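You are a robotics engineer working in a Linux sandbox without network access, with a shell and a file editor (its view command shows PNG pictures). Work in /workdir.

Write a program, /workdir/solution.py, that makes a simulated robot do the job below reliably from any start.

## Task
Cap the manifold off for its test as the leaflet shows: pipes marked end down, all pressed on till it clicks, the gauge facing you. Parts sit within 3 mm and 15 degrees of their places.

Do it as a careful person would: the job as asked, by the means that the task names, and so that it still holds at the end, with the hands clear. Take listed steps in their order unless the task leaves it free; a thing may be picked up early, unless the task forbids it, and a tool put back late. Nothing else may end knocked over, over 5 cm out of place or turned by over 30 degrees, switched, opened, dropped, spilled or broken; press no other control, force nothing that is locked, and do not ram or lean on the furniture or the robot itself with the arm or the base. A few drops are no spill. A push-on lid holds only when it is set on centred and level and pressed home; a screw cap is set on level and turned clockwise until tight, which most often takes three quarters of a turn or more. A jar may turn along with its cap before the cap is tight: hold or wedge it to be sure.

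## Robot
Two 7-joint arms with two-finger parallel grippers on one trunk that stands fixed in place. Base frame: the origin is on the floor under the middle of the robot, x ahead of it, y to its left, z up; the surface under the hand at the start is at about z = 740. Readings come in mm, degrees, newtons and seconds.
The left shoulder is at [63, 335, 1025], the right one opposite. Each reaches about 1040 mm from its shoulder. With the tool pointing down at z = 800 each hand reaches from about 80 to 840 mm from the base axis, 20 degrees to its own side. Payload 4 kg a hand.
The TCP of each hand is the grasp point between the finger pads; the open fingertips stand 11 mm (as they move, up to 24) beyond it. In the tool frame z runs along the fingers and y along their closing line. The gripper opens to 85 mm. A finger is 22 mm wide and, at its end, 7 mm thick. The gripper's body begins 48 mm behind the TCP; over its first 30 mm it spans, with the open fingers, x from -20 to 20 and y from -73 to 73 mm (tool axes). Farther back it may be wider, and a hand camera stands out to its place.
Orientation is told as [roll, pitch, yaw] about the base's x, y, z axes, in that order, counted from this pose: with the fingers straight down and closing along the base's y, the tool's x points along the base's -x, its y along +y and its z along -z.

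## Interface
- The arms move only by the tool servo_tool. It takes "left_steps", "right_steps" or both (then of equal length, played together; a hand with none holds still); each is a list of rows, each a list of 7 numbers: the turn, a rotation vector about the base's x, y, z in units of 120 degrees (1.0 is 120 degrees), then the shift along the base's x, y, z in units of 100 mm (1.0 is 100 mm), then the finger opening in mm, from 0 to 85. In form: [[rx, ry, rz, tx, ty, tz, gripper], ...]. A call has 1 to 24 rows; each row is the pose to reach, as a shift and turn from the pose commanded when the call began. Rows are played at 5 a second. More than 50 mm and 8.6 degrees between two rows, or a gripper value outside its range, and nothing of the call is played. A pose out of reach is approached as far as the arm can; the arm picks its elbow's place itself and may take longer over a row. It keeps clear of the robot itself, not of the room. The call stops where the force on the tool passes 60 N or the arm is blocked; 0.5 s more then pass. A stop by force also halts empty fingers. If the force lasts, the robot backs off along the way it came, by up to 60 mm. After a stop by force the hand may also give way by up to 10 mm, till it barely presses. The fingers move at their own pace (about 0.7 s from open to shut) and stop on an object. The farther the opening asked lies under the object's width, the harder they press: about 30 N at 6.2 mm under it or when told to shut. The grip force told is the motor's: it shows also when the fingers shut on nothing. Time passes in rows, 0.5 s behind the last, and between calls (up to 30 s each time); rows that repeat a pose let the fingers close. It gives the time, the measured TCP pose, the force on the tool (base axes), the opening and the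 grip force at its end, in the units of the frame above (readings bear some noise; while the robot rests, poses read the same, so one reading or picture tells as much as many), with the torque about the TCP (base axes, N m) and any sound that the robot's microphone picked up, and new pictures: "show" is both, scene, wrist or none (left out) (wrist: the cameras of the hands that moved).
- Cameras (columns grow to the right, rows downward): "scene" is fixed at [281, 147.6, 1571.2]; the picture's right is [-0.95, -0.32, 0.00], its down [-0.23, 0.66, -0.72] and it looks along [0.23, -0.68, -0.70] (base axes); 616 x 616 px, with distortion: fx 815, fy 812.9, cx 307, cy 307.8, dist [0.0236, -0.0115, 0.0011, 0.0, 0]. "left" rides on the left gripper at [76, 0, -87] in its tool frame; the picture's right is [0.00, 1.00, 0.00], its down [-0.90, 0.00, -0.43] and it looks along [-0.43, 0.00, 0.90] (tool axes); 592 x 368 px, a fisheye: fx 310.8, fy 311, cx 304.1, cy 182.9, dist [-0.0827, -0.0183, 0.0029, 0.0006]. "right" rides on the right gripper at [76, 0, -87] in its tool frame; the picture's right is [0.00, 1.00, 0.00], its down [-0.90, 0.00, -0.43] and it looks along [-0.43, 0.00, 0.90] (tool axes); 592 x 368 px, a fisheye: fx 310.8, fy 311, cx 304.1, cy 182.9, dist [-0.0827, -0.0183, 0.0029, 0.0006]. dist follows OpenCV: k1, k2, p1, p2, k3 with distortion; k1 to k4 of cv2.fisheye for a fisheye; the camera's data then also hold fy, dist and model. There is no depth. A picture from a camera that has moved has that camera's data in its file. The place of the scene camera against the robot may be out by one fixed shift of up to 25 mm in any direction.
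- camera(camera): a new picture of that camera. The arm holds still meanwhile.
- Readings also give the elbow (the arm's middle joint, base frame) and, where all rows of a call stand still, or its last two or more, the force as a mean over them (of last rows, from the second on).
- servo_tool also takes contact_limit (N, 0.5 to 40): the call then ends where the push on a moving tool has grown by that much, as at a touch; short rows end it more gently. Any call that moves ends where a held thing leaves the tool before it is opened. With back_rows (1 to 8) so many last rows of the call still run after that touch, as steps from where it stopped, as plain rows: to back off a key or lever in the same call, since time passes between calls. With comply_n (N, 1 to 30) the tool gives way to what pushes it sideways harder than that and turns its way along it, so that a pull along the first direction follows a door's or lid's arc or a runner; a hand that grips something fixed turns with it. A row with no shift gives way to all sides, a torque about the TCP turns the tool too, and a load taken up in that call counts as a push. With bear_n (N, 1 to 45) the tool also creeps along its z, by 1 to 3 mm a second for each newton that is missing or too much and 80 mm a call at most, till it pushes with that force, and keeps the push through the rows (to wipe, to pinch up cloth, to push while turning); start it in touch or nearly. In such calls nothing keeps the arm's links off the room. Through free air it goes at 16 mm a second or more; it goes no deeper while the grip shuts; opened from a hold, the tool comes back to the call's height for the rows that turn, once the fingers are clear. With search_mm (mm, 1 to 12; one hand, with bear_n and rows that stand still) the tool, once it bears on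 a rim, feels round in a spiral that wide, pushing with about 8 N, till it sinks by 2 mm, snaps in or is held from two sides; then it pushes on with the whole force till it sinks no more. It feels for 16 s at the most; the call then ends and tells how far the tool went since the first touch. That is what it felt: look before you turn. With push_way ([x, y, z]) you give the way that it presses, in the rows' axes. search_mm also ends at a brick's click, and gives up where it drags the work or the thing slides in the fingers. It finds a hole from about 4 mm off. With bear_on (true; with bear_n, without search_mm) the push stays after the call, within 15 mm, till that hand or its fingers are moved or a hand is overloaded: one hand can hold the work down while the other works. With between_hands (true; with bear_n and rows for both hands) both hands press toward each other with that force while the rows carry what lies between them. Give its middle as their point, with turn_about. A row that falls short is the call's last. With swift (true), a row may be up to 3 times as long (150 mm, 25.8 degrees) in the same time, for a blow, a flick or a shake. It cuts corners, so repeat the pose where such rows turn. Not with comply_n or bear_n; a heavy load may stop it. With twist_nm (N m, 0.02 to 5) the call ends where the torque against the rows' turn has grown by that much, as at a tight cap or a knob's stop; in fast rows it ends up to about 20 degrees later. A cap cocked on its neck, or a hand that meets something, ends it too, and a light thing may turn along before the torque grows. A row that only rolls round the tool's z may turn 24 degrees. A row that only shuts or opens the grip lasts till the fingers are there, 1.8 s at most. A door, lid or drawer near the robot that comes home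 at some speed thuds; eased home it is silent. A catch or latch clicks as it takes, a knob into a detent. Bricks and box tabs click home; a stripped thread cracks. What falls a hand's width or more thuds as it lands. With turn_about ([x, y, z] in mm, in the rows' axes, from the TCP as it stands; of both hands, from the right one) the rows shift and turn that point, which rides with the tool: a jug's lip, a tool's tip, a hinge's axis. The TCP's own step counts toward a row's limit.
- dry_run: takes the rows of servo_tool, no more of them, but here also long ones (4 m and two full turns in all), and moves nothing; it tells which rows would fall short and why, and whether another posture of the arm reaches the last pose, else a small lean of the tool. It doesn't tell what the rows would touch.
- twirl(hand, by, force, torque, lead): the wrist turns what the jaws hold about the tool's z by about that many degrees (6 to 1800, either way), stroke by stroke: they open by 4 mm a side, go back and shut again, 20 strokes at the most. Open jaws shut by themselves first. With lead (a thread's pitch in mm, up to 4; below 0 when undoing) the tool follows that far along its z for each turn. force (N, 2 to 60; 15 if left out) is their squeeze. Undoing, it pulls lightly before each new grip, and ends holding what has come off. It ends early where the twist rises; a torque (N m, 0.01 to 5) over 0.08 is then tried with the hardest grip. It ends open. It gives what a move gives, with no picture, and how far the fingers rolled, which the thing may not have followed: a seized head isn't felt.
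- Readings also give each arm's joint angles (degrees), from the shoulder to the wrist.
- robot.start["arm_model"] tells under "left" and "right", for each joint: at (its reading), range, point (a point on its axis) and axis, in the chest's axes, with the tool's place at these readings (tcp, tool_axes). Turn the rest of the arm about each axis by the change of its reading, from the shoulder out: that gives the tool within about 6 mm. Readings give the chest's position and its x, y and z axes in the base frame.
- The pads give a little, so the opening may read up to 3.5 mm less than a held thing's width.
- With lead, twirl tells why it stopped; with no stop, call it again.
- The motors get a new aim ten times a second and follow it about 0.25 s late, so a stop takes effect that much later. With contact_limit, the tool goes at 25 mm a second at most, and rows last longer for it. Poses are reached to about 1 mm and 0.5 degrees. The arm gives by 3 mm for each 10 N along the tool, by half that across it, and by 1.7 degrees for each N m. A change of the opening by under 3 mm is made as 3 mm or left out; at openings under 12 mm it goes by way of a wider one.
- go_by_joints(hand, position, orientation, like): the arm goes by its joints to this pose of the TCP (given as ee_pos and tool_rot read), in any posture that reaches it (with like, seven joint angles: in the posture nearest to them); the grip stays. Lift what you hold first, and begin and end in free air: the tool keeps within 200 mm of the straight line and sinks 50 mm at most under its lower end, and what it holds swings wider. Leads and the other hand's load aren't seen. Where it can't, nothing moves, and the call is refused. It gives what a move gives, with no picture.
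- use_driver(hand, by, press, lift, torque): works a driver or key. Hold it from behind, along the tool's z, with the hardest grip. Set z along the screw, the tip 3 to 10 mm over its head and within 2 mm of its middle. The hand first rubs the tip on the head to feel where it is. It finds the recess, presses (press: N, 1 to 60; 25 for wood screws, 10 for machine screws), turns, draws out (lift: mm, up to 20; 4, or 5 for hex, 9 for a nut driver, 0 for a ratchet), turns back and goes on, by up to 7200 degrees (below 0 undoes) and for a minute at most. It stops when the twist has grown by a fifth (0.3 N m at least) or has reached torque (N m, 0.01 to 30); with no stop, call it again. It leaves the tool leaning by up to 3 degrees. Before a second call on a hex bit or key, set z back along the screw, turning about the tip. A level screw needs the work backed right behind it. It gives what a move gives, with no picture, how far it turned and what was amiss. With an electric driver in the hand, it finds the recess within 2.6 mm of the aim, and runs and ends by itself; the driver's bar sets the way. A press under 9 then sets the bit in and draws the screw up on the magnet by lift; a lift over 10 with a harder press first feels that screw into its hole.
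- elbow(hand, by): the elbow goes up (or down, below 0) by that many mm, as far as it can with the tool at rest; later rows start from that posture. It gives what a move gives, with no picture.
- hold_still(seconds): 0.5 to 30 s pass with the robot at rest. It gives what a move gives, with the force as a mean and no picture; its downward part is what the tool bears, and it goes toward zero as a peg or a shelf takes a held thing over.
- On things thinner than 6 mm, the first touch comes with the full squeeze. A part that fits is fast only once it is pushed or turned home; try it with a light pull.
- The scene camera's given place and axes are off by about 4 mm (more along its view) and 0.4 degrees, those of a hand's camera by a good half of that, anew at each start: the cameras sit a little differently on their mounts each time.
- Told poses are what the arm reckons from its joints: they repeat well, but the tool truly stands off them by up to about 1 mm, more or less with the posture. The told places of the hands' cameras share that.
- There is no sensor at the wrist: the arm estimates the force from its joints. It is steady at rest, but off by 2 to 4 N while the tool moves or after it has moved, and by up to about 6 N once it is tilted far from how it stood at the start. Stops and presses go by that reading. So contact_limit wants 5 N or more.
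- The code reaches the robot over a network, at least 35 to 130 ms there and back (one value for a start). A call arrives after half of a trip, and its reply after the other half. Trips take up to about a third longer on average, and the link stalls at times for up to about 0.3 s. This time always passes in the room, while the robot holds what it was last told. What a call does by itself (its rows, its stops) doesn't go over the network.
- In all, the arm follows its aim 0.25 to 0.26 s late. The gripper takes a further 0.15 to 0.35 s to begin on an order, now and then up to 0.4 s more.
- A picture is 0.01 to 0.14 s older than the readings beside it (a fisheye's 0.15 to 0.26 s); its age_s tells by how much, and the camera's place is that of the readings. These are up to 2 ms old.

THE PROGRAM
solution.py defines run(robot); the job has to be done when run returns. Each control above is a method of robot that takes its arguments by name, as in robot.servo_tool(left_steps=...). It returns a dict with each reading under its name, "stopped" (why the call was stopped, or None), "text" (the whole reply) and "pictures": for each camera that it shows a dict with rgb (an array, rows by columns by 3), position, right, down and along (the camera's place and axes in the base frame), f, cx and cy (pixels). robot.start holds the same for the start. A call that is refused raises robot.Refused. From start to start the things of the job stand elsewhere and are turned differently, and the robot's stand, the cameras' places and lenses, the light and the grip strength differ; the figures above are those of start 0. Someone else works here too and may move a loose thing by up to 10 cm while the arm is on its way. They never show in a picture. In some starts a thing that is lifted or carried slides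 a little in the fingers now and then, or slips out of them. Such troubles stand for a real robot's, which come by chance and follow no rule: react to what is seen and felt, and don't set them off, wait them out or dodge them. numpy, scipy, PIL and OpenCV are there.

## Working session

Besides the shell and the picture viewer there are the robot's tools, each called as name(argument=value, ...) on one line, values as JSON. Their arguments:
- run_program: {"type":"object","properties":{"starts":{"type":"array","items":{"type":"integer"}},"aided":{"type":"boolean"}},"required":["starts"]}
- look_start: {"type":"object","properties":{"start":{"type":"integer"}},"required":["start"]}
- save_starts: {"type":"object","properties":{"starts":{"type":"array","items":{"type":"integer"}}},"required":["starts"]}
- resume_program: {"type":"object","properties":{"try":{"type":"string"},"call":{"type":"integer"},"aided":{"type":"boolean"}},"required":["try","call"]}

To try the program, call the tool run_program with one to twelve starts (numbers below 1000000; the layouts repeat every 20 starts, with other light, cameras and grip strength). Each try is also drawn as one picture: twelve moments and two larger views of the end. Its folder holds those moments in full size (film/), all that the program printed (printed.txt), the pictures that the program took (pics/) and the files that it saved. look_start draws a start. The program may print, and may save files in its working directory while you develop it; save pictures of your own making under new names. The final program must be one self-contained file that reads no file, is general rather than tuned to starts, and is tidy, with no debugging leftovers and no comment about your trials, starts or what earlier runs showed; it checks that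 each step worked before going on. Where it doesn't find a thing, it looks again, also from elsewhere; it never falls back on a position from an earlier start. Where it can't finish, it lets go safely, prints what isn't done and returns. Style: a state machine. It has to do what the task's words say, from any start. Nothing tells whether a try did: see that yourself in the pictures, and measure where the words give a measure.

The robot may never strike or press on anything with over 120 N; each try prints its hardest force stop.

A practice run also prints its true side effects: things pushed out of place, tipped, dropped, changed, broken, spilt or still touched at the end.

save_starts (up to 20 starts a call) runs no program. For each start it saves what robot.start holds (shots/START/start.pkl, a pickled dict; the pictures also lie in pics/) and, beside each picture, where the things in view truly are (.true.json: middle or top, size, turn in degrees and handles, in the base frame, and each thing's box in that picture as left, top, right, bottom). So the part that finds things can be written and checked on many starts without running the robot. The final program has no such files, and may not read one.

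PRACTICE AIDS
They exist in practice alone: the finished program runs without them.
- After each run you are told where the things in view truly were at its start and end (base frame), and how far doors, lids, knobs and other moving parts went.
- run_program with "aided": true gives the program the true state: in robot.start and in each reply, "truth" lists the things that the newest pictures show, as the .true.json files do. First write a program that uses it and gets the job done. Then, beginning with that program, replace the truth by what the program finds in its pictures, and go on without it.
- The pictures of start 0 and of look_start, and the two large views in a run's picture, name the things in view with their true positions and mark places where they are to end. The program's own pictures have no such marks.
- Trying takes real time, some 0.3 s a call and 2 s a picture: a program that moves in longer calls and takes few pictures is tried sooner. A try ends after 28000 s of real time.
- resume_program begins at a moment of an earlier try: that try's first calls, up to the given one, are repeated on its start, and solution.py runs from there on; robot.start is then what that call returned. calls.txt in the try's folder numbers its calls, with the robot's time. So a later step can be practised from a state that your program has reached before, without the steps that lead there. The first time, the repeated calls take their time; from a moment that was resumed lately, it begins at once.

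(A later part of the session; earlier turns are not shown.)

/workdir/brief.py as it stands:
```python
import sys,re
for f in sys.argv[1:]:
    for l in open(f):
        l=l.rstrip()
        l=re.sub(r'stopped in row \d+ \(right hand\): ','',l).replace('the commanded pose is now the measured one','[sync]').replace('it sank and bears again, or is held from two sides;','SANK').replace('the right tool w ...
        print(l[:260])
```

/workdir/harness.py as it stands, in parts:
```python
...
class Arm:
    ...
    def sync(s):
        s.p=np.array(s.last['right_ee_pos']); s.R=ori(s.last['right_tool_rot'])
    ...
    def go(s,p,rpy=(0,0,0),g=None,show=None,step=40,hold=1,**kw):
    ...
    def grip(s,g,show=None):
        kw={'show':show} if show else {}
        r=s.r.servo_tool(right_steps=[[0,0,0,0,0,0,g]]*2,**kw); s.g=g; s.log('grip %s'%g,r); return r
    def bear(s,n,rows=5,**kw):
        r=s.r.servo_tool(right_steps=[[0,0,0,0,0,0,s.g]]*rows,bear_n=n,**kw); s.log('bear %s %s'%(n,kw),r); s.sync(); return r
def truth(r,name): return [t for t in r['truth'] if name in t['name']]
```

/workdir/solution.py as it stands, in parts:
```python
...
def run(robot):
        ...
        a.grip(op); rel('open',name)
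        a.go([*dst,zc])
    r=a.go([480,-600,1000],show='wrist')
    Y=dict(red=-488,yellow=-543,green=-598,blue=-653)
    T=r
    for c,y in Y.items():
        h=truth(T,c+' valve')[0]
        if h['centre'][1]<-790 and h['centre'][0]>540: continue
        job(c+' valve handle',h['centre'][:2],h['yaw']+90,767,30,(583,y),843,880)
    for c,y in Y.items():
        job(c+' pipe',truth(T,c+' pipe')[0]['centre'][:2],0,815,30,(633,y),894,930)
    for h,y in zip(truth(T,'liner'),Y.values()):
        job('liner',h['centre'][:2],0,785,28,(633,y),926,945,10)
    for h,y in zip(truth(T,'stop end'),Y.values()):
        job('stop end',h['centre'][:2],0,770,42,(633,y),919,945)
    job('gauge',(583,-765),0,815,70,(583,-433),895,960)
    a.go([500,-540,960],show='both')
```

```bash
cd /workdir; python3 brief.py runs/004_start0/printed.txt | grep -v -E "^[0-9]+ go.* t [0-9.]+ *$" | grep -v -E "^[0-9]+ grip.* t [0-9.]+ *$" | sed -e 's/valve handle/H/' -e 's/| SANK.*//' | cut -c1-200
```

```text
     grip red H [ -0.3  -1.  -16.7] -107.0 0 [381.0, -641.0, 750.0]
     lift red H [ -0.5  -0.7 -16.5] -107.0 0 [381.0, -641.0, 864.0]
     carry red H [  0.1  -0.2 -16.4] -90.0 1 [583.0, -488.0, 864.0]
     hover red H [  0.6  -1.  -16.2] -90.0 0 [583.0, -489.0, 827.0]
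10 bear 25 {'search_mm': 4} -> [582.3, -487.3, 828.6] [-0.1, -1.2, 0.2] F [-0.07, 1.18, 6.15] w 14.0 30.3 t 22.2 SANK [sync] went [-0.9, 0.4, -1.2] | heard: snap 
     in red H [  0.7  -0.7 -16.6] -90.0 1 [583.0, -488.0, 812.0]
     open red H [  0.8  -0.3 -16.9] -90.0 0 [583.0, -488.0, 812.0]
     grip yellow H [ -0.2  -0.8 -17.6] -93.0 0 [451.0, -536.0, 750.0]
     lift yellow H [ -0.6  -0.7 -17.7] -93.0 0 [451.0, -536.0, 863.0]
     carry yellow H [ -0.2  -0.7 -17.3] -90.0 0 [583.0, -544.0, 863.0]
     hover yellow H [  0.   -1.3 -17.6] -90.0 0 [583.0, -545.0, 826.0]
21 bear 25 {'search_mm': 4} -> [582.7, -542.0, 829.4] [-0.5, -1.7, -0.1] F [-1.15, 0.7, 5.87] w 14.0 29.9 t 44.4 SANK [sync] went [-0.8, 0.5, -1.2] | heard: snap 
     in yellow H [  0.3  -1.  -17.4] -90.0 1 [583.0, -543.0, 812.0]
     open yellow H [  0.1   0.2 -17.6] -90.0 0 [583.0, -543.0, 812.0]
     grip green H [  0.2  -1.1 -16.4] -97.0 0 [425.0, -688.0, 750.0]
     lift green H [  0.1  -0.5 -16.6] -97.0 0 [425.0, -688.0, 863.0]
     carry green H [ -0.3  -0.6 -16.3] -90.0 1 [583.0, -600.0, 863.0]
     hover green H [ -0.2  -0.5 -16.4] -90.0 1 [584.0, -599.0, 826.0]
32 bear 25 {'search_mm': 4} -> [582.8, -597.4, 828.5] [0.3, -0.5, -0.2] F [-2.06, 0.59, 7.44] w 14.0 29.8 t 65.4 SANK [sync] went [-1.7, 1.2, -9.0] | heard: snap 
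     in green H [  0.2  -0.6 -16.5] -90.0 0 [583.0, -598.0, 812.0]
     open green H [  0.    0.4 -16.2] -90.0 0 [583.0, -598.0, 812.0]
     grip blue H [  0.2  -0.9 -16.4] -77.0 0 [449.0, -634.0, 750.0]
     lift blue H [  0.5  -0.7 -16.8] -77.0 0 [449.0, -633.0, 863.0]
     carry blue H [  0.3  -1.1 -16. ] -90.0 0 [583.0, -654.0, 864.0]
     hover blue H [  0.4  -0.5 -16.6] -90.0 0 [583.0, -653.0, 826.0]
43 bear 25 {'search_mm': 4} -> [582.4, -652.5, 829.7] [0.0, -0.4, -0.2] F [-2.46, -0.62, 6.55] w 14.0 29.9 t 83.0 SANK [sync] went [-0.5, 0.2, -6.6] 
     in blue H [  0.6  -0.5 -16.7] -90.0 0 [583.0, -653.0, 813.0]
     open blue H [  0.2   0.2 -15.7] -90.0 0 [583.0, -653.0, 813.0]
     grip red pipe [  0.2  -0.4 -26.2] 90.0 0 [559.0, -286.0, 789.0]
     lift red pipe [  0.5  -0.3 -26.9] 90.0 0 [559.0, -286.0, 903.0]
     carry red pipe [ -0.5  -1.2 -26.6] 90.0 0 [632.0, -489.0, 903.0]
     hover red pipe [  0.5  -0.9 -27. ] 90.0 0 [633.0, -488.0, 867.0]
54 bear 25 {'search_mm': 4} -> [632.9, -486.4, 865.9] [-0.3, 0.1, 0.6] F [-0.42, -0.64, 6.72] w 15.2 30.1 t 118.1  went [0.3, 1.1, -0.5]
     in red pipe [  0.1  -0.6 -25.9] 91.0 1 [633.0, -487.0, 840.0]
     open red pipe [  0.3  -1.5 -26.1] 91.0 0 [633.0, -488.0, 840.0]
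     grip yellow pipe [ -0.3  -0.3 -25.9] 90.0 0 [663.0, -286.0, 789.0]
     lift yellow pipe [ -0.6  -0.9 -26.2] 90.0 0 [663.0, -287.0, 903.0]
     carry yellow pipe [  0.5  -1.2 -26.9] 93.0 4 [633.0, -546.0, 903.0]
     hover yellow pipe [  0.6  -0.7 -26.9] 93.0 4 [634.0, -543.0, 867.0]
65 bear 25 {'search_mm': 4} -> [630.3, -544.5, 887.1] [0.5, -0.8, 0.9] F [-1.22, -0.49, 6.9] w 15.6 30.1 t 151.4  went [-2.7, -1.9, -1.8]
     in yellow pipe [  0.7  -0.5 -25.1] 94.0 2 [631.0, -545.0, 862.0]
     open yellow pipe [  2.7   1.4 -47. ] 91.0 0 [633.0, -543.0, 840.0]
     grip green pipe [  0.6  -0.6 -25.9] 90.0 0 [507.0, -287.0, 789.0]
     lift green pipe [  0.8  -0.6 -26.1] 90.0 0 [508.0, -287.0, 904.0]
     carry green pipe [ -0.3  -0.6 -25.7] 90.0 0 [632.0, -599.0, 904.0]
     hover green pipe [  0.6  -0.8 -25.6] 90.0 0 [633.0, -599.0, 868.0]
76 bear 25 {'search_mm': 4} -> [631.8, -597.1, 864.3] [-0.4, -1.8, 0.2] F [0.61, 0.66, 6.54] w 15.2 29.9 t 177.5 SANK [sync] went [-1.0, 0.9, -1.4] | heard: snap 
     in green pipe [  1.2  -0.9 -25.3] 90.0 0 [633.0, -598.0, 839.0]
     open green pipe [  1.6  -0.9 -24.7] 90.0 0 [633.0, -598.0, 839.0]
     grip blue pipe [ -0.4  -0.1 -25.6] 90.0 0 [611.0, -286.0, 789.0]
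     lift blue pipe [ -0.3  -0.4 -26.2] 90.0 0 [611.0, -287.0, 904.0]
85 go [ 633. -653.  930.] -> [623.0, -480.9, 929.8] [0.2, -0.2, 0.2] F [0.2, -1.5, -0.6] w 0.0 23.8 t 190.9 the held thing left the tool; [sync] heard: thud | the held thing left the tool; [sync]
     carry blue pipe [  -4.    62.9 -140.8] 91.0 1 [619.0, -418.0, 789.0]
!!!! lost blue pipe
     lost blue pipe [  -4.3   62.6 -170.8] 91.0 0 [619.0, -418.0, 789.0]
     grip liner [  0.   -0.9 -28.2] 90.0 0 [507.0, -335.0, 757.0]
     lift liner [  0.1  -0.8 -28.2] 90.0 0 [507.0, -335.0, 917.0]
     carry liner [  0.3  -1.1 -27.8] 90.0 0 [633.0, -489.0, 917.0]
     hover liner [ -0.6  -1.2 -28.1] 90.0 0 [633.0, -489.0, 898.0]
95 bear 10 {'search_mm': 4} -> [632.3, -485.4, 905.0] [-0.3, -0.3, -0.2] F [-0.77, -0.32, 7.5] w 14.8 29.5 t 223.1  went [-1.3, 2.2, -0.2]
     in liner [ -0.3  -0.6 -28. ] 90.0 0 [632.0, -486.0, 877.0]
     open liner [  1.   -2.4 -31.7] 87.0 0 [633.0, -488.0, 873.0]
     grip liner [ -0.7  -0.6 -28.7] 90.0 1 [559.0, -335.0, 757.0]
     lift liner [ -0.6   0.  -28.7] 90.0 2 [558.0, -334.0, 917.0]
     carry liner [ -1.   -0.8 -28.4] 90.0 2 [633.0, -543.0, 917.0]
     hover liner [ -0.9  -0.8 -28.7] 90.0 2 [633.0, -543.0, 898.0]
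106 bear 10 {'search_mm': 4} -> [631.6, -540.9, 904.7] [-0.5, -0.4, 0.9] F [-0.63, -0.12, 6.95] w 14.8 29.2 t 257.6  went [-2.6, 2.1, -0.4]
     in liner [ -1.6  -1.1 -28.7] 91.0 1 [630.0, -542.0, 876.0]
     open liner [  1.3  -2.4 -31.2] 92.0 0 [633.0, -543.0, 873.0]
     grip liner [  0.4  -0.7 -27.5] 90.0 0 [611.0, -335.0, 757.0]
     lift liner [  0.5  -1.1 -27.7] 90.0 1 [611.0, -336.0, 917.0]
     carry liner [  0.4  -0.9 -27. ] 90.0 1 [633.0, -600.0, 917.0]
     hover liner [ -0.4  -0.7 -27.1] 90.0 1 [632.0, -599.0, 899.0]
117 bear 10 {'search_mm': 4} -> [632.8, -597.3, 903.9] [0.0, -0.4, 0.1] F [-0.73, 0.73, 4.51] w 14.8 30.2 t 277.9 SANK [sync] went [0.0, 1.1, -14.6] 
     in liner [  0.2  -0.7 -26.9] 90.0 1 [633.0, -598.0, 877.0]
     open liner [  0.1  -0.8 -31.9] 90.0 0 [633.0, -598.0, 871.0]
     grip liner [ -0.5  -1.2 -27.9] 90.0 1 [663.0, -335.0, 757.0]
     lift liner [ -0.9  -0.9 -27.4] 90.0 1 [662.0, -336.0, 918.0]
     carry liner [ -0.6  -0.7 -29.6] 90.0 1 [632.0, -654.0, 915.0]
     hover liner [ -0.4  -0.9 -29.5] 90.0 1 [633.0, -654.0, 896.0]
128 bear 10 {'search_mm': 4} -> [633.2, -653.5, 845.4] [0.1, 0.0, 0.1] F [1.11, -1.63, -0.74] w 14.8 30.2 t 306.6
     in liner [ -0.2  -0.5 -29.4] 90.0 1 [633.0, -654.0, 816.0]
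     open liner [ -0.2   0.5 -38.4] 89.0 0 [633.0, -653.0, 807.0]
     grip stop end [  0.   -1.3 -15.1] 123.0 0 [436.0, -475.0, 755.0]
     lift stop end [  0.2  -0.4 -14.9] 123.0 0 [436.0, -474.0, 930.0]
     carry stop end [ -0.2  -1.2 -16.2] 123.0 0 [633.0, -489.0, 929.0]
     hover stop end [  0.2  -1.1 -15.3] 123.0 0 [633.0, -489.0, 904.0]
139 bear 25 {'search_mm': 4} -> [632.7, -490.4, 890.8] [0.4, -0.3, -0.3] F [0.07, -0.99, 7.26] w 26.0 29.4 t 341.3  went [-0.4, -2.9, 0.1]
     in stop end [  0.3  -0.6 -15.8] 122.0 0 [633.0, -491.0, 875.0]
     open stop end [  0.3   2.1 -16.1] 122.0 0 [633.0, -488.0, 875.0]
     grip stop end [ -0.5  -0.6 -15.5] 81.0 0 [478.0, -400.0, 755.0]
     lift stop end [ -0.3  -0.5 -15.7] 81.0 0 [477.0, -400.0, 930.0]
     carry stop end [ -0.4  -0.5 -15.4] 81.0 0 [632.0, -544.0, 929.0]
     hover stop end [ -1.2  -0.3 -16.4] 81.0 0 [632.0, -543.0, 903.0]
150 bear 25 {'search_mm': 4} -> [630.7, -544.6, 890.7] [0.3, -0.7, -2.1] F [-0.13, -0.59, 6.12] w 25.6 29.8 t 375.8  went [-3.2, -1.3, -0.4]
     in stop end [  0.3  -0.4 -15.7] 85.0 1 [631.0, -545.0, 875.0]
     open stop end [  2.4   0.5 -15.9] 89.0 0 [633.0, -544.0, 875.0]
     grip stop end [ -0.4  -0.5 -15.3] 100.0 0 [510.0, -509.0, 755.0]
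     lift stop end [ -0.6  -0.9 -15.5] 100.0 0 [510.0, -509.0, 930.0]
     carry stop end [ -1.1  -0.3 -15.6] 100.0 0 [632.0, -599.0, 930.0]
     hover stop end [ -0.8  -0.9 -16.1] 100.0 0 [633.0, -599.0, 903.0]
161 bear 25 {'search_mm': 4} -> [634.2, -597.4, 886.0] [0.3, -1.1, -0.1] F [-0.82, 0.64, 6.45] w 25.6 29.9 t 401.1 SANK [sync] went [0.7, 0.3, -17.1] | heard: snap 
     in stop end [ -1.2  -0.6 -13. ] 90.0 0 [633.0, -598.0, 873.0]
     open stop end [ -1.7   0.2 -11.9] 90.0 0 [633.0, -598.0, 873.0]
     grip stop end [ -0.5  -0.8 -14.5] 72.0 0 [511.0, -569.0, 755.0]
     lift stop end [ -0.7  -0.7 -14.5] 72.0 0 [511.0, -569.0, 930.0]
     carry stop end [ -0.8  -0.3 -14.3] 72.0 0 [633.0, -654.0, 930.0]
     hover stop end [ -0.6  -0.4 -15.3] 72.0 0 [633.0, -654.0, 903.0]
172 bear 25 {'search_mm': 4} -> [634.0, -657.4, 848.8] [0.6, -0.4, 0.4] F [0.04, -1.79, 5.06] w 26.4 29.7 t 425.9 SANK [sync] went [0.3, -3.0, -9.7] | heard: pop 
     in stop end [ -1.   -0.6 -14.8] 73.0 1 [633.0, -658.0, 834.0]
     open stop end [  0.3  -5.3 -15.6] 69.0 23 [634.0, -665.0, 833.0]
180 go [ 583. -765.  960.] -> [583.0, -765.8, 908.5] [-0.3, -0.3, 0.0] F [-0.3, -1.4, -3.0] w 38.0 0.6 t 437.8 the held thing left the tool; [sync] the held thing left the tool; [sync]
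!!!! lost gauge
     lost gauge [  46.5  -22.5 -186.3] -31.0 90 [629.0, -788.0, 752.0]
```

View /workdir/runs/004_start0/film.png

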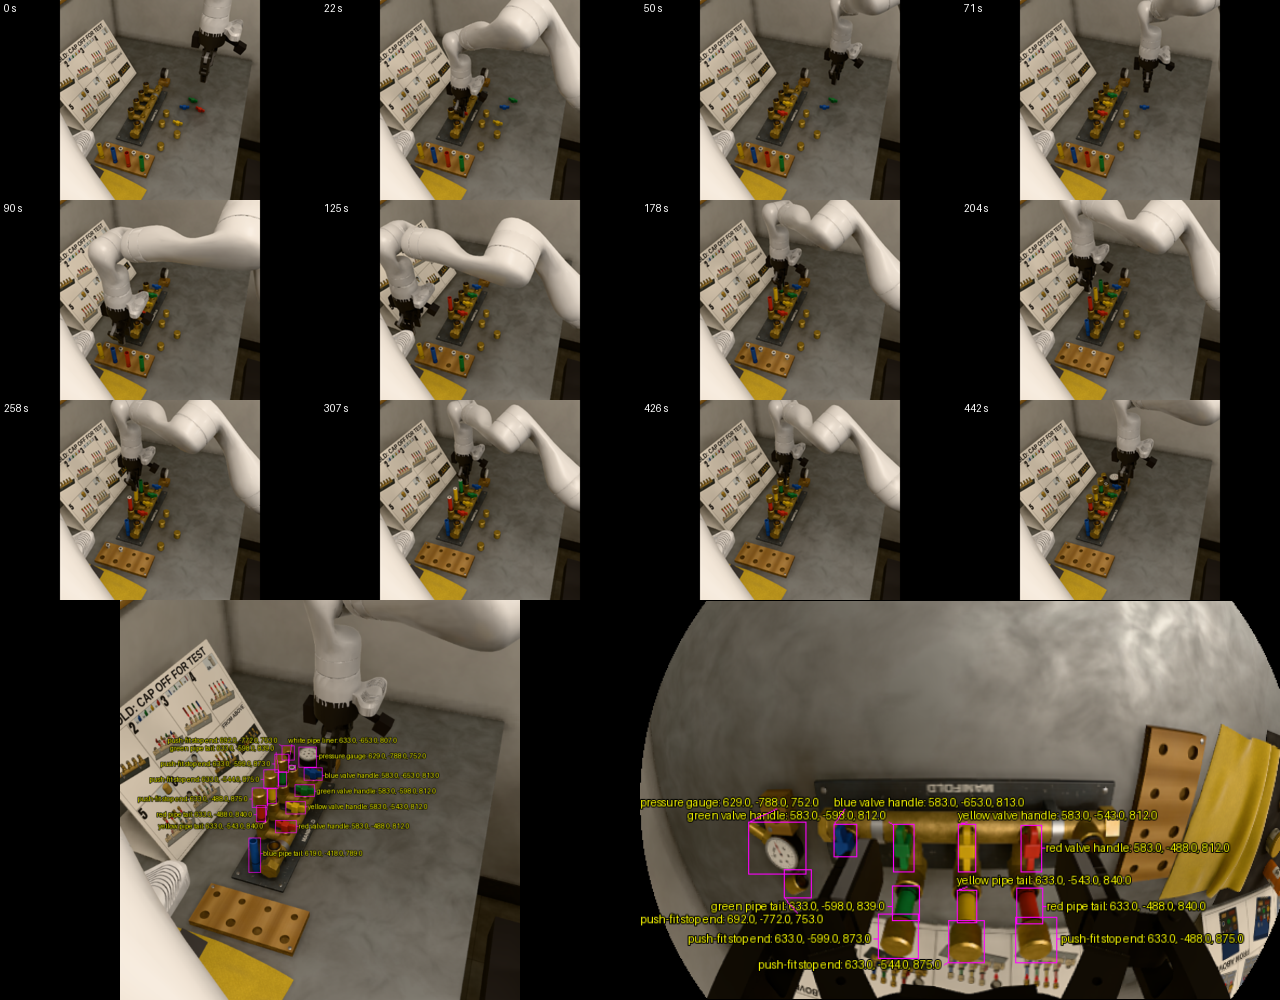

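```bash
cd /workdir
cat harness.py > solution.py; cat >> solution.py <<'EOF'
def run(robot):
    a=Arm(robot)
    def rel(tag,name,r=None):
        r=a.last
        t=min(truth(r,name),key=lambda t:np.linalg.norm(np.array(t['centre'])-r['right_ee_pos']+[0,0,25]),default=None)
        if t: print('    ',tag,name,(np.array(t['centre'])-r['right_ee_pos']).round(1),t['yaw'],t['tilt'],t['centre'],t['size'] if name=='gauge' else '')
    def fix():
        if np.linalg.norm(a.p-a.last['right_ee_pos'])>1.2: a.sync()
    def job(name,src,yaw,zg,op,dst,zh,zc,zs,over=7):
        x,y=src
        a.go([x,y,max(zc,a.p[2])],[0,0,yaw],g=op); fix()
        a.go([x,y,zg+40],[0,0,yaw])
        if name!='gauge':
            t=min(truth(a.last,name),key=lambda t:np.linalg.norm(np.array(t['centre'][:2])-src))
            if np.linalg.norm(np.array(t['centre'][:2])-src)>1.5:
                print('!!!! moved',name,src,t); x,y=t['centre'][:2]
                if 'handle' in name: yaw=(t['yaw']+180)%180-90
                a.go([a.p[0],a.p[1],zc]);a.go([x,y,zc],[0,0,yaw]);a.go([x,y,zg+40],[0,0,yaw])
        a.go([x,y,zg],[0,0,yaw],step=15)
        r=a.grip(0); rel('grip',name); t0=r['time_s']; p0=a.p.copy()
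        r=a.go([x,y,zc],[0,0,yaw],step=25); rel('lift',name)
        if not r['stopped']: r=a.go([*dst,zc],step=30); rel('carry',name)
        if not r['stopped']: r=a.go([*dst,zh]); rel('hover',name)
        if r['stopped'] or r['right_gripper_width']<5:
            print('!!!! lost',name,'after',round(r['time_s']-t0,1),'moved',(a.p-p0).round()); a.go([a.p[0],a.p[1],960],g=op,show='wrist'); rel('!!!! lost',name); return False
        a.go([*dst,zs+4],step=5,contact_limit=8); rel('in',name)
        if a.last['stopped']: print('!!!! rim'); a.bear(25,search_mm=4); rel('search',name)
        else: a.go([*dst,zs-over],step=2); rel('push',name); a.go([*dst,zs])
        a.grip(op); rel('open',name)
        a.go([*dst,zc])
        return True
    r=a.go([480,-600,1000],show='wrist')
    Y=dict(red=-488,yellow=-543,green=-598,blue=-653)
    T=r; ok={}
    for c,y in Y.items():
        h=truth(T,c+' valve')
        if not h: continue
        h=h[0]
        if h['centre'][1]<-790 and h['centre'][0]>540: continue
        job(c+' valve handle',h['centre'][:2],h['yaw']+90,767,30,(583,y),843,870,829)
    for (c,y),x in zip(Y.items(),(559,663,507,611)):
        ok[y]=job(c+' pipe',(x,-286),0,815,30,(633,y),894,925,865)
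    for x,y in zip((507,559,611,663),Y.values()):
        if ok[y]: job('liner',(x,-334),0,787,28,(633,y),928,945,906,0)
    for h,y in zip(truth(T,'stop end'),Y.values()):
        if ok[y]: job('stop end',h['centre'][:2],0,770,42,(633,y),919,935,888.5)
    job('gauge',(583,-765),0,812,70,(583,-433),895,960,866)
    a.go([500,-540,960],show='wrist')
EOF
```

```text
(no output)
```

run_program(starts=[0,1,2,3], aided=true)

```text
start 0: the program ran to its end; ended at 346 s after 193 calls; force stops 0; side effects: none; picture: runs/005_start0/film.png
truly, at the start (base frame, mm): white pipe liner middle [507.0, -334.0, 757.0], turned 90.0 degrees; white pipe liner middle [559.0, -334.0, 757.0], turned 90.0 degrees; white pipe liner middle [611.0, -334.0, 757.0], turned 90.0 degrees; white pipe liner middle [663.0, -334.0, 757.0], turned 90.0 degrees; red valve handle middle [381.0, -640.0, 750.0], turned -107.0 degrees; red pipe tail middle [559.0, -286.0, 789.0], turned 90.0 degrees; push-fit stop end middle [436.0, -474.0, 754.0], turned 123.0 degrees; yellow valve handle middle [451.0, -535.0, 750.0], turned -93.0 degrees; yellow pipe tail middle [663.0, -286.0, 789.0], turned 90.0 degrees; push-fit stop end middle [478.0, -399.0, 754.0], turned 81.0 degrees; green valve handle middle [424.0, -687.0, 750.0], turned -98.0 degrees; green pipe tail middle [507.0, -286.0, 789.0], turned 90.0 degrees; push-fit stop end middle [510.0, -508.0, 754.0], turned 100.0 degrees; blue valve handle middle [449.0, -633.0, 750.0], turned -77.0 degrees; blue pipe tail middle [611.0, -286.0, 789.0], turned 90.0 degrees; push-fit stop end middle [511.0, -568.0, 754.0], turned 72.0 degrees
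truly, at the end (base frame, mm): white pipe liner middle [633.0, -543.0, 871.0], turned 90.0 degrees; white pipe liner middle [633.0, -598.0, 873.0], turned 91.0 degrees; white pipe liner middle [632.0, -654.0, 808.0], turned 98.0 degrees; red valve handle middle [583.0, -488.0, 813.0], turned -90.0 degrees; red pipe tail middle [633.0, -488.0, 840.0], turned 91.0 degrees; push-fit stop end middle [633.0, -489.0, 875.0], turned 123.0 degrees; yellow valve handle middle [583.0, -543.0, 813.0], turned -90.0 degrees; yellow pipe tail middle [633.0, -543.0, 839.0], turned 90.0 degrees; push-fit stop end middle [525.0, -473.0, 753.0], turned 175.0 degrees; green valve handle middle [583.0, -598.0, 813.0], turned -90.0 degrees; green pipe tail middle [633.0, -598.0, 840.0], turned 90.0 degrees; push-fit stop end middle [502.0, -515.0, 754.0], turned 112.0 degrees; blue valve handle middle [583.0, -653.0, 813.0], turned -90.0 degrees; blue pipe tail middle [709.0, -652.0, 748.0], turned 83.0 degrees; push-fit stop end middle [633.0, -654.0, 834.0], turned 64.0 degrees; pressure gauge middle [583.0, -432.0, 838.0], turned -90.0 degrees
0, -0.1, 0.0] F [-2.0, -1.6, 1.4] w 26.4 30.1 t 317.9  
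     push stop end [  0.3  -0.7 -15.3] 69.0 0 [633.0, -654.0, 866.0] 
179 go [ 633.  -653.   888.5] -> [632.7, -653.0, 888.3] [0.0, -0.1, 0.0] F [-0.3, -0.1, -0.3] w 26.4 30.1 t 318.9  
180 grip 42 -> [632.7, -653.0, 888.3] [0.0, -0.1, 0.0] F [-0.29, -0.08, -0.03] w 42.4 0.1 t 320.3  
     open stop end [  0.3  -1.  -54.3] 64.0 0 [633.0, -654.0, 834.0] 
181 go [ 633. -653.  935.] -> [632.8, -652.7, 935.7] [0.0, -0.2, 0.1] F [-0.1, -0.3, 0.6] w 42.4 0.1 t 321.4  
182 go [ 583. -765.  960.] -> [582.4, -765.1, 959.7] [0.0, -0.2, 0.1] F [1.2, -0.6, 3.0] w 70.4 0.0 t 323.1  
183 go [ 583. -765.  852.] -> [582.7, -764.6, 851.1] [0.1, -0.1, 0.0] F [1.6, -2.1, 3.0] w 70.0 0.1 t 324.5  
184 go [ 583. -765.  812.] -> [583.0, -764.6, 811.8] [0.0, -0.2, 0.1] F [0.6, -1.4, 0.7] w 70.4 0.1 t 325.9  
185 grip 0 -> [583.2, -765.0, 812.1] [0.0, -0.2, 0.1] F [0.28, -1.7, 0.3] w 48.8 29.5 t 328.0  
186 go [ 583. -765.  960.] -> [582.6, -765.4, 960.3] [0.1, -0.2, 0.1] F [1.3, -2.6, -0.2] w 48.8 29.5 t 329.9  
187 go [ 583. -433.  960.] -> [582.9, -433.0, 960.4] [0.1, -0.2, 0.1] F [-0.8, 0.0, -0.4] w 48.8 29.8 t 333.1  
188 go [ 583. -433.  895.] -> [582.7, -432.6, 894.9] [0.1, -0.2, 0.1] F [-0.1, -1.0, 1.3] w 48.8 29.9 t 334.3  
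189 go [ 583. -433.  870.] -> [583.0, -432.8, 884.1] [0.0, -0.2, 0.1] F [0.3, -1.6, 1.9] w 48.8 29.7 t 335.8 stopped in row 5 (right hand): the force on the tool changed by as much as was asked; the commanded pose now lies on the row's line, as far along as the tool got stopped in row 5 (right hand): the force on the tool changed by as much as was asked; the commanded pose now lies on the row's line, as far along as the tool got
!!!! rim
190 bear 25 {'search_mm': 4} -> [580.6, -431.4, 861.7] [-0.4, 0.1, -0.1] F [-0.83, -1.59, 8.13] w 48.8 29.3 t 341.5 stopped in row 5 (right hand): it sank and bears again, or is held from two sides; the commanded pose is now the measured one the right tool went since the first touch: [-2.3, 1.6, -22.3] | heard: snap | stopped in row 5 (right hand): it sank and bears again, or is held from two sides; the commanded pose is now the measured one
191 grip 70 -> [580.6, -431.4, 861.7] [-0.4, 0.1, -0.1] F [-0.21, -1.64, 0.33] w 70.0 0.1 t 342.8  
192 go [ 583. -433.  960.] -> [583.3, -433.1, 960.0] [0.1, -0.1, -0.1] F [-0.8, 0.0, -2.7] w 70.0 0.1 t 344.2  
193 go [ 500. -540.  960.] -> [500.4, -540.4, 960.0] [0.1, -0.1, -0.1] F [0.13, -2.09, -1.25] w 70.0 0.0 t 346.0

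start 1: the program ran to its end; ended at 331 s after 203 calls; force stops 0; side effects: none; picture: runs/005_start1/film.png
truly, at the start (base frame, mm): white pipe liner middle [507.0, -334.0, 757.0], turned 90.0 degrees; white pipe liner middle [559.0, -334.0, 757.0], turned 90.0 degrees; white pipe liner middle [611.0, -334.0, 757.0], turned 90.0 degrees; white pipe liner middle [663.0, -334.0, 757.0], turned 90.0 degrees; red valve handle middle [408.0, -693.0, 750.0], turned -89.0 degrees; red pipe tail middle [559.0, -286.0, 789.0], turned 90.0 degrees; push-fit stop end middle [397.0, -457.0, 754.0], turned 65.0 degrees; yellow valve handle middle [490.0, -614.0, 750.0], turned -99.0 degrees; yellow pipe tail middle [663.0, -286.0, 789.0], turned 90.0 degrees; push-fit stop end middle [412.0, -565.0, 754.0], turned 119.0 degrees; green valve handle middle [385.0, -648.0, 750.0], turned -67.0 degrees; green pipe tail middle [507.0, -286.0, 789.0], turned 90.0 degrees; push-fit stop end middle [477.0, -487.0, 754.0], turned 92.0 degrees; blue valve handle middle [515.0, -728.0, 750.0], turned -61.0 degrees; blue pipe tail middle [611.0, -286.0, 789.0], turned 90.0 degrees; push-fit stop end middle [478.0, -560.0, 754.0], turned 73.0 degrees
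truly, at the end (base frame, mm): white pipe liner middle [634.0, -488.0, 873.0], turned 89.0 degrees; white pipe liner middle [633.0, -543.0, 871.0], turned 91.0 degrees; red valve handle middle [583.0, -488.0, 813.0], turned -90.0 degrees; red pipe tail middle [633.0, -488.0, 840.0], turned 90.0 degrees; push-fit stop end middle [634.0, -488.0, 875.0], turned 64.0 degrees; yellow valve handle middle [583.0, -543.0, 813.0], turned -90.0 degrees; yellow pipe tail middle [633.0, -543.0, 839.0], turned 90.0 degrees; push-fit stop end middle [633.0, -543.0, 874.0], turned 119.0 degrees; green valve handle middle [584.0, -598.0, 813.0], turned -90.0 degrees; green pipe tail middle [633.0, -598.0, 840.0], turned 93.0 degrees; push-fit stop end middle [634.0, -598.0, 875.0], turned 92.0 degrees; blue valve handle middle [583.0, -653.0, 813.0], turned -90.0 degrees; blue pipe tail middle [-150.0, -887.0, 8.0], turned -99.0 degrees; push-fit stop end middle [633.0, -653.0, 834.0], turned 70.0 degrees; pressure gauge middle [583.0, -432.0, 838.0], turned -90.0 degrees; brown abrasive block middle [495.0, 55.0, 755.0], turned -90.0 degrees
5] -> [633.0, -653.4, 880.5] [0.0, 0.1, 0.1] F [-0.5, 0.9, -0.5] w 26.3 41.4 t 305.5  
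     push stop end [  0.    0.4 -14.5] 73.0 0 [633.0, -653.0, 866.0] 
189 go [ 633.  -653.   888.5] -> [633.0, -653.1, 888.0] [0.0, 0.1, 0.1] F [-1.2, -0.6, -0.1] w 26.3 41.5 t 306.5  
190 grip 42 -> [633.1, -653.1, 887.9] [0.0, 0.1, 0.1] F [-1.12, -0.56, 0.27] w 42.0 0.2 t 307.8  
     open stop end [ -0.1   0.1 -53.9] 70.0 0 [633.0, -653.0, 834.0] 
191 go [ 633. -653.  935.] -> [632.9, -652.8, 934.5] [0.0, 0.1, 0.1] F [0.7, 1.1, -0.2] w 42.0 0.0 t 309.0  
192 go [ 583. -765.  960.] -> [583.0, -765.3, 959.3] [0.0, 0.0, 0.1] F [0.8, 0.6, 1.1] w 70.0 0.1 t 310.7  
193 go [ 583. -765.  852.] -> [583.0, -765.1, 851.0] [0.0, 0.1, 0.1] F [0.3, 0.7, 1.1] w 70.0 0.0 t 312.0  
194 go [ 583. -765.  812.] -> [583.2, -765.5, 811.3] [0.0, 0.1, 0.1] F [0.0, 1.0, 1.1] w 70.0 0.1 t 313.3  
195 grip 0 -> [583.2, -765.5, 811.3] [0.0, 0.1, 0.1] F [0.04, 1.08, 1.05] w 48.7 41.1 t 315.4  
196 go [ 583. -765.  960.] -> [582.5, -765.0, 959.1] [0.0, 0.1, 0.0] F [0.4, -1.0, -1.6] w 48.7 41.3 t 317.3  
197 go [ 583. -433.  960.] -> [583.2, -432.6, 959.1] [0.0, 0.0, 0.1] F [1.0, 1.4, 0.6] w 48.7 41.1 t 320.5  
198 go [ 583. -433.  895.] -> [582.6, -433.3, 894.0] [0.0, 0.1, 0.1] F [0.0, 0.6, -2.1] w 48.7 41.2 t 321.6  
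199 go [ 583. -433.  870.] -> [582.1, -432.8, 881.7] [0.0, 0.1, 0.1] F [-0.8, 2.5, 0.0] w 48.7 41.0 t 323.1 stopped in row 4 (right hand): the force on the tool changed by as much as was asked; the commanded pose now lies on the row's line, as far along as the tool got stopped in row 4 (right hand): the force on the tool changed by as much as was asked; the commanded pose now lies on the row's line, as far along as the tool got
!!!! rim
200 bear 25 {'search_mm': 4} -> [581.1, -432.2, 861.2] [0.2, 0.0, 0.2] F [-2.58, 2.62, 7.59] w 48.7 41.5 t 326.5 stopped in row 5 (right hand): it sank and bears again, or is held from two sides; the commanded pose is now the measured one the right tool went since the first touch: [-1.2, 0.8, -20.5] | heard: snap | stopped in row 5 (right hand): it sank and bears again, or is held from two sides; the commanded pose is now the measured one
201 grip 70 -> [581.1, -432.2, 861.2] [0.2, 0.0, 0.1] F [1.25, 0.09, 0.7] w 70.8 0.1 t 328.1  
202 go [ 583. -433.  960.] -> [583.2, -433.4, 959.9] [0.2, -0.1, 0.1] F [1.1, 1.2, 1.3] w 70.8 0.1 t 329.4  
203 go [ 500. -540.  960.] -> [500.4, -539.9, 959.7] [0.2, 0.0, 0.2] F [0.11, -0.07, -0.05] w 70.8 0.1 t 331.2

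start 2: the program ran to its end; ended at 340 s after 198 calls; force stops 0; side effects: none; picture: runs/005_start2/film.png
truly, at the start (base frame, mm): white pipe liner middle [507.0, -334.0, 757.0], turned 90.0 degrees; white pipe liner middle [559.0, -334.0, 757.0], turned 90.0 degrees; white pipe liner middle [611.0, -334.0, 757.0], turned 90.0 degrees; white pipe liner middle [663.0, -334.0, 757.0], turned 90.0 degrees; red valve handle middle [426.0, -643.0, 750.0], turned -73.0 degrees; red pipe tail middle [559.0, -286.0, 789.0], turned 90.0 degrees; push-fit stop end middle [418.0, -473.0, 754.0], turned 124.0 degrees; yellow valve handle middle [508.0, -543.0, 750.0], turned -95.0 degrees; yellow pipe tail middle [663.0, -286.0, 789.0], turned 90.0 degrees; push-fit stop end middle [501.0, -398.0, 754.0], turned 122.0 degrees; green valve handle middle [482.0, -810.0, 750.0], turned -87.0 degrees; green pipe tail middle [507.0, -286.0, 789.0], turned 90.0 degrees; push-fit stop end middle [473.0, -480.0, 754.0], turned 87.0 degrees; blue valve handle middle [395.0, -542.0, 750.0], turned -53.0 degrees; blue pipe tail middle [611.0, -286.0, 789.0], turned 90.0 degrees; push-fit stop end middle [516.0, -478.0, 754.0], turned 96.0 degrees
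truly, at the end (base frame, mm): white pipe liner middle [633.0, -488.0, 873.0], turned 90.0 degrees; white pipe liner middle [634.0, -543.0, 873.0], turned 89.0 degrees; red valve handle middle [583.0, -488.0, 813.0], turned -90.0 degrees; red pipe tail middle [633.0, -488.0, 840.0], turned 90.0 degrees; push-fit stop end middle [634.0, -488.0, 875.0], turned 123.0 degrees; yellow valve handle middle [583.0, -543.0, 813.0], turned -90.0 degrees; yellow pipe tail middle [633.0, -543.0, 840.0], turned 88.0 degrees; push-fit stop end middle [634.0, -543.0, 875.0], turned 122.0 degrees; green valve handle middle [584.0, -598.0, 813.0], turned -90.0 degrees; green pipe tail middle [633.0, -598.0, 840.0], turned 88.0 degrees; push-fit stop end middle [634.0, -598.0, 875.0], turned 87.0 degrees; blue valve handle middle [583.0, -653.0, 813.0], turned -90.0 degrees; blue pipe tail middle [699.0, -673.0, 748.0], turned 165.0 degrees; push-fit stop end middle [634.0, -654.0, 834.0], turned 90.0 degrees; pressure gauge middle [646.0, -764.0, 752.0], turned -16.0 degrees; brown abrasive block middle [495.0, 55.0, 755.0], turned -90.0 degrees
313.0  
183 grip 0 -> [516.0, -479.2, 770.2] [-0.2, 0.2, 0.0] F [-0.54, -1.39, 3.81] w 25.9 35.5 t 314.4  
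     grip stop end [  0.    0.2 -15.2] 96.0 0 [516.0, -479.0, 755.0] 
184 go [ 516. -478.  935.] -> [516.7, -478.5, 935.3] [-0.2, 0.2, 0.0] F [0.5, -1.5, 0.8] w 25.9 34.0 t 316.6  
     lift stop end [  0.3   0.5 -15.3] 96.0 0 [517.0, -478.0, 920.0] 
185 go [ 633. -653.  935.] -> [633.5, -653.3, 934.4] [-0.2, 0.2, 0.0] F [-0.8, -2.2, -0.2] w 25.9 34.7 t 319.0  
     carry stop end [  0.5   0.3 -15.4] 96.0 0 [634.0, -653.0, 919.0] 
186 go [ 633. -653.  919.] -> [633.1, -653.2, 919.0] [-0.2, 0.3, 0.0] F [1.5, 0.1, 0.4] w 25.9 34.6 t 320.0  
     hover stop end [ -0.1   0.2 -16. ] 96.0 0 [633.0, -653.0, 903.0] 
187 go [ 633.  -653.   892.5] -> [633.5, -653.5, 892.4] [-0.2, 0.3, 0.0] F [0.2, 0.1, 4.0] w 25.9 34.9 t 322.0  
     in stop end [  0.5  -0.5 -16.4] 96.0 0 [634.0, -654.0, 876.0] 
188 go [ 633.  -653.   881.5] -> [633.5, -654.0, 881.4] [-0.2, 0.3, 0.0] F [0.7, -0.9, 2.9] w 25.9 35.0 t 324.0  
     push stop end [  0.5   0.  -16.4] 96.0 0 [634.0, -654.0, 865.0] 
189 go [ 633.  -653.   888.5] -> [633.7, -653.8, 888.5] [-0.2, 0.3, 0.0] F [0.7, -1.9, 0.0] w 25.9 34.9 t 325.0  
190 grip 42 -> [633.8, -653.7, 888.4] [-0.2, 0.3, 0.0] F [0.53, -1.88, 0.32] w 41.9 0.1 t 326.4  
     open stop end [  0.2  -0.3 -54.4] 90.0 0 [634.0, -654.0, 834.0] 
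191 go [ 633. -653.  935.] -> [632.7, -654.2, 934.7] [-0.2, 0.3, 0.0] F [1.4, -0.5, 0.6] w 41.9 0.0 t 327.6  
192 go [ 583. -765.  960.] -> [583.0, -765.3, 960.5] [-0.2, 0.3, 0.0] F [-0.2, -1.4, 1.9] w 70.0 0.0 t 329.4  
193 go [ 583. -765.  852.] -> [583.6, -765.5, 852.3] [-0.2, 0.2, 0.0] F [2.7, -0.6, 1.7] w 70.0 0.0 t 330.8  
194 go [ 583. -765.  812.] -> [583.1, -765.4, 811.6] [-0.2, 0.3, 0.0] F [-0.7, -1.4, 1.3] w 70.0 0.1 t 332.1  
195 grip 0 -> [583.4, -765.4, 812.4] [-0.2, 0.2, 0.0] F [0.07, -1.76, 0.67] w 48.8 35.2 t 334.1  
196 go [ 583. -765.  960.] -> [583.4, -765.5, 907.0] [-0.2, 0.1, 0.0] F [1.1, -0.2, 0.5] w 0.0 26.0 t 335.7 stopped in row 4 (right hand): the held thing left the tool; the commanded pose is now the measured one stopped in row 4 (right hand): the held thing left the tool; the commanded pose is now the measured one
!!!! lost gauge after 1.6 moved [ 0. -0. 95.]
197 go [ 583.4 -765.5  960. ] -> [583.2, -765.6, 960.1] [-0.2, 0.2, 0.0] F [-0.12, 0.24, 1.42] w 70.7 0.0 t 337.1  
198 go [ 500. -540.  960.] -> [500.2, -540.0, 960.4] [0.0, 0.0, 0.0] F [1.47, -1.88, 2.31] w 70.7 0.0 t 339.7

start 3: the program ran to its end; ended at 334 s after 203 calls; force stops 0; side effects: none; picture: runs/005_start3/film.png
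truly, at the start (base frame, mm): white pipe liner middle [507.0, -334.0, 757.0], turned 90.0 degrees; white pipe liner middle [559.0, -334.0, 757.0], turned 90.0 degrees; white pipe liner middle [611.0, -334.0, 757.0], turned 90.0 degrees; white pipe liner middle [663.0, -334.0, 757.0], turned 90.0 degrees; red valve handle middle [399.0, -642.0, 750.0], turned -98.0 degrees; red pipe tail middle [559.0, -286.0, 789.0], turned 90.0 degrees; push-fit stop end middle [380.0, -482.0, 754.0], turned 111.0 degrees; yellow valve handle middle [461.0, -619.0, 750.0], turned -102.0 degrees; yellow pipe tail middle [663.0, -286.0, 789.0], turned 90.0 degrees; push-fit stop end middle [478.0, -458.0, 754.0], turned 85.0 degrees; green valve handle middle [509.0, -778.0, 750.0], turned -119.0 degrees; green pipe tail middle [507.0, -286.0, 789.0], turned 90.0 degrees; push-fit stop end middle [426.0, -542.0, 754.0], turned 110.0 degrees; blue valve handle middle [481.0, -710.0, 750.0], turned -62.0 degrees; blue pipe tail middle [611.0, -286.0, 789.0], turned 90.0 degrees; push-fit stop end middle [490.0, -509.0, 754.0], turned 92.0 degrees
truly, at the end (base frame, mm): white pipe liner middle [633.0, -543.0, 871.0], turned 88.0 degrees; white pipe liner middle [633.0, -598.0, 873.0], turned 89.0 degrees; white pipe liner middle [632.0, -652.0, 808.0], turned 82.0 degrees; red valve handle middle [583.0, -488.0, 813.0], turned -90.0 degrees; red pipe tail middle [633.0, -488.0, 840.0], turned 90.0 degrees; push-fit stop end middle [634.0, -488.0, 875.0], turned 112.0 degrees; yellow valve handle middle [583.0, -543.0, 813.0], turned -90.0 degrees; yellow pipe tail middle [633.0, -543.0, 839.0], turned 90.0 degrees; push-fit stop end middle [633.0, -543.0, 874.0], turned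 86.0 degrees; green valve handle middle [583.0, -598.0, 812.0], turned -90.0 degrees; green pipe tail middle [633.0, -598.0, 840.0], turned 89.0 degrees; push-fit stop end middle [634.0, -598.0, 875.0], turned 111.0 degrees; blue valve handle middle [583.0, -653.0, 813.0], turned -89.0 degrees; blue pipe tail middle [710.0, -358.0, 748.0], turned 134.0 degrees; push-fit stop end middle [632.0, -654.0, 834.0], turned 84.0 degrees; pressure gauge middle [583.0, -432.0, 838.0], turned -90.0 degrees
 -653.5, 881.7] [-0.1, 0.1, 0.0] F [2.1, -0.2, -0.7] w 25.6 41.4 t 307.5  
     push stop end [ -1.7  -0.5 -16.7] 92.0 0 [632.0, -654.0, 865.0] 
189 go [ 633.  -653.   888.5] -> [633.5, -653.4, 889.1] [-0.1, 0.0, 0.0] F [0.6, -1.0, -1.8] w 25.6 40.8 t 308.5  
190 grip 42 -> [633.5, -653.3, 889.1] [-0.1, 0.0, 0.0] F [0.66, -0.71, -1.54] w 41.8 0.1 t 309.9  
     open stop end [ -1.5  -0.7 -55.1] 84.0 0 [632.0, -654.0, 834.0] 
191 go [ 633. -653.  935.] -> [634.0, -653.5, 935.2] [-0.1, 0.0, 0.0] F [1.2, -0.2, -0.5] w 41.8 0.1 t 311.1  
192 go [ 583. -765.  960.] -> [583.3, -765.4, 960.5] [0.0, 0.0, 0.0] F [0.8, 0.3, 1.3] w 70.9 0.0 t 312.6  
193 go [ 583. -765.  852.] -> [583.5, -765.4, 852.2] [-0.1, 0.0, 0.0] F [1.7, -0.7, 0.2] w 70.9 0.1 t 314.0  
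194 go [ 583. -765.  812.] -> [583.5, -765.5, 812.6] [-0.1, 0.0, 0.0] F [2.5, 0.2, 0.1] w 70.9 0.1 t 315.4  
195 grip 0 -> [583.4, -765.5, 812.9] [-0.1, 0.0, 0.0] F [2.27, 0.13, 0.48] w 49.0 41.2 t 317.5  
196 go [ 583. -765.  960.] -> [583.7, -765.7, 961.0] [0.0, 0.0, 0.0] F [1.6, -0.4, 0.3] w 49.0 40.6 t 319.4  
197 go [ 583. -433.  960.] -> [583.2, -433.2, 961.1] [0.0, 0.0, 0.0] F [1.1, -0.4, -0.1] w 49.0 40.7 t 322.6  
198 go [ 583. -433.  895.] -> [583.3, -433.8, 895.4] [0.0, 0.0, -0.1] F [1.5, -0.9, -0.8] w 49.0 41.0 t 323.8  
199 go [ 583. -433.  870.] -> [582.9, -433.5, 886.0] [0.1, 0.2, 0.0] F [-0.6, 0.9, 1.5] w 49.0 41.2 t 325.1 stopped in row 4 (right hand): the force on the tool changed by as much as was asked; the commanded pose now lies on the row's line, as far along as the tool got stopped in row 4 (right hand): the force on the tool changed by as much as was asked; the commanded pose now lies on the row's line, as far along as the tool got
!!!! rim
200 bear 25 {'search_mm': 4} -> [581.1, -431.8, 865.3] [-0.1, -0.3, 0.0] F [-1.45, 0.71, 8.1] w 49.0 40.5 t 328.8 stopped in row 5 (right hand): it sank and bears again, or is held from two sides; the commanded pose is now the measured one the right tool went since the first touch: [-2.0, 1.4, -20.9] | heard: snap | stopped in row 5 (right hand): it sank and bears again, or is held from two sides; the commanded pose is now the measured one
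201 grip 70 -> [581.1, -431.8, 865.3] [-0.1, -0.3, 0.0] F [1.86, -0.71, 1.37] w 70.9 0.0 t 330.4  
202 go [ 583. -433.  960.] -> [583.8, -433.4, 959.7] [0.0, 0.1, 0.0] F [1.4, 0.2, 0.6] w 70.9 0.1 t 331.8  
203 go [ 500. -540.  960.] -> [500.4, -540.0, 959.5] [0.1, 0.2, 0.0] F [1.0, -0.6, -0.28] w 70.9 0.0 t 333.5
```

```bash
cd /workdir; for d in $(ls -d runs/* | tail -4); do echo $d; grep '!!!!' $d/printed.txt | cut -c1-200; done
```

```text
runs/005_start0
!!!! rim
!!!! rim
!!!! rim
!!!! rim
!!!! lost stop end after 3.9 moved [107. -99. 164.]
     !!!! lost stop end [ 47.6   9.2 -85.6] 123.0 0 [633.0, -489.0, 875.0] 
!!!! moved stop end [510.0, -508.0] {'name': 'push-fit stop end', 'centre': [507.0, -510.0, 754.0], 'size': [26.0, 26.0, 29.0], 'yaw': 102.0, 'tilt': 0, 'foot_top_z': [740.0, 769.0]}
!!!! lost stop end after 0.9 moved [-0. -0. 53.]
     !!!! lost stop end [126.5  21.3 -85.1] 123.0 0 [633.0, -489.0, 875.0] 
!!!! rim
runs/005_start1
!!!! rim
!!!! rim
!!!! rim
runs/005_start2
!!!! rim
!!!! rim
!!!! lost gauge after 1.6 moved [ 0. -0. 95.]
runs/005_start3
!!!! rim
!!!! rim
!!!! rim
```

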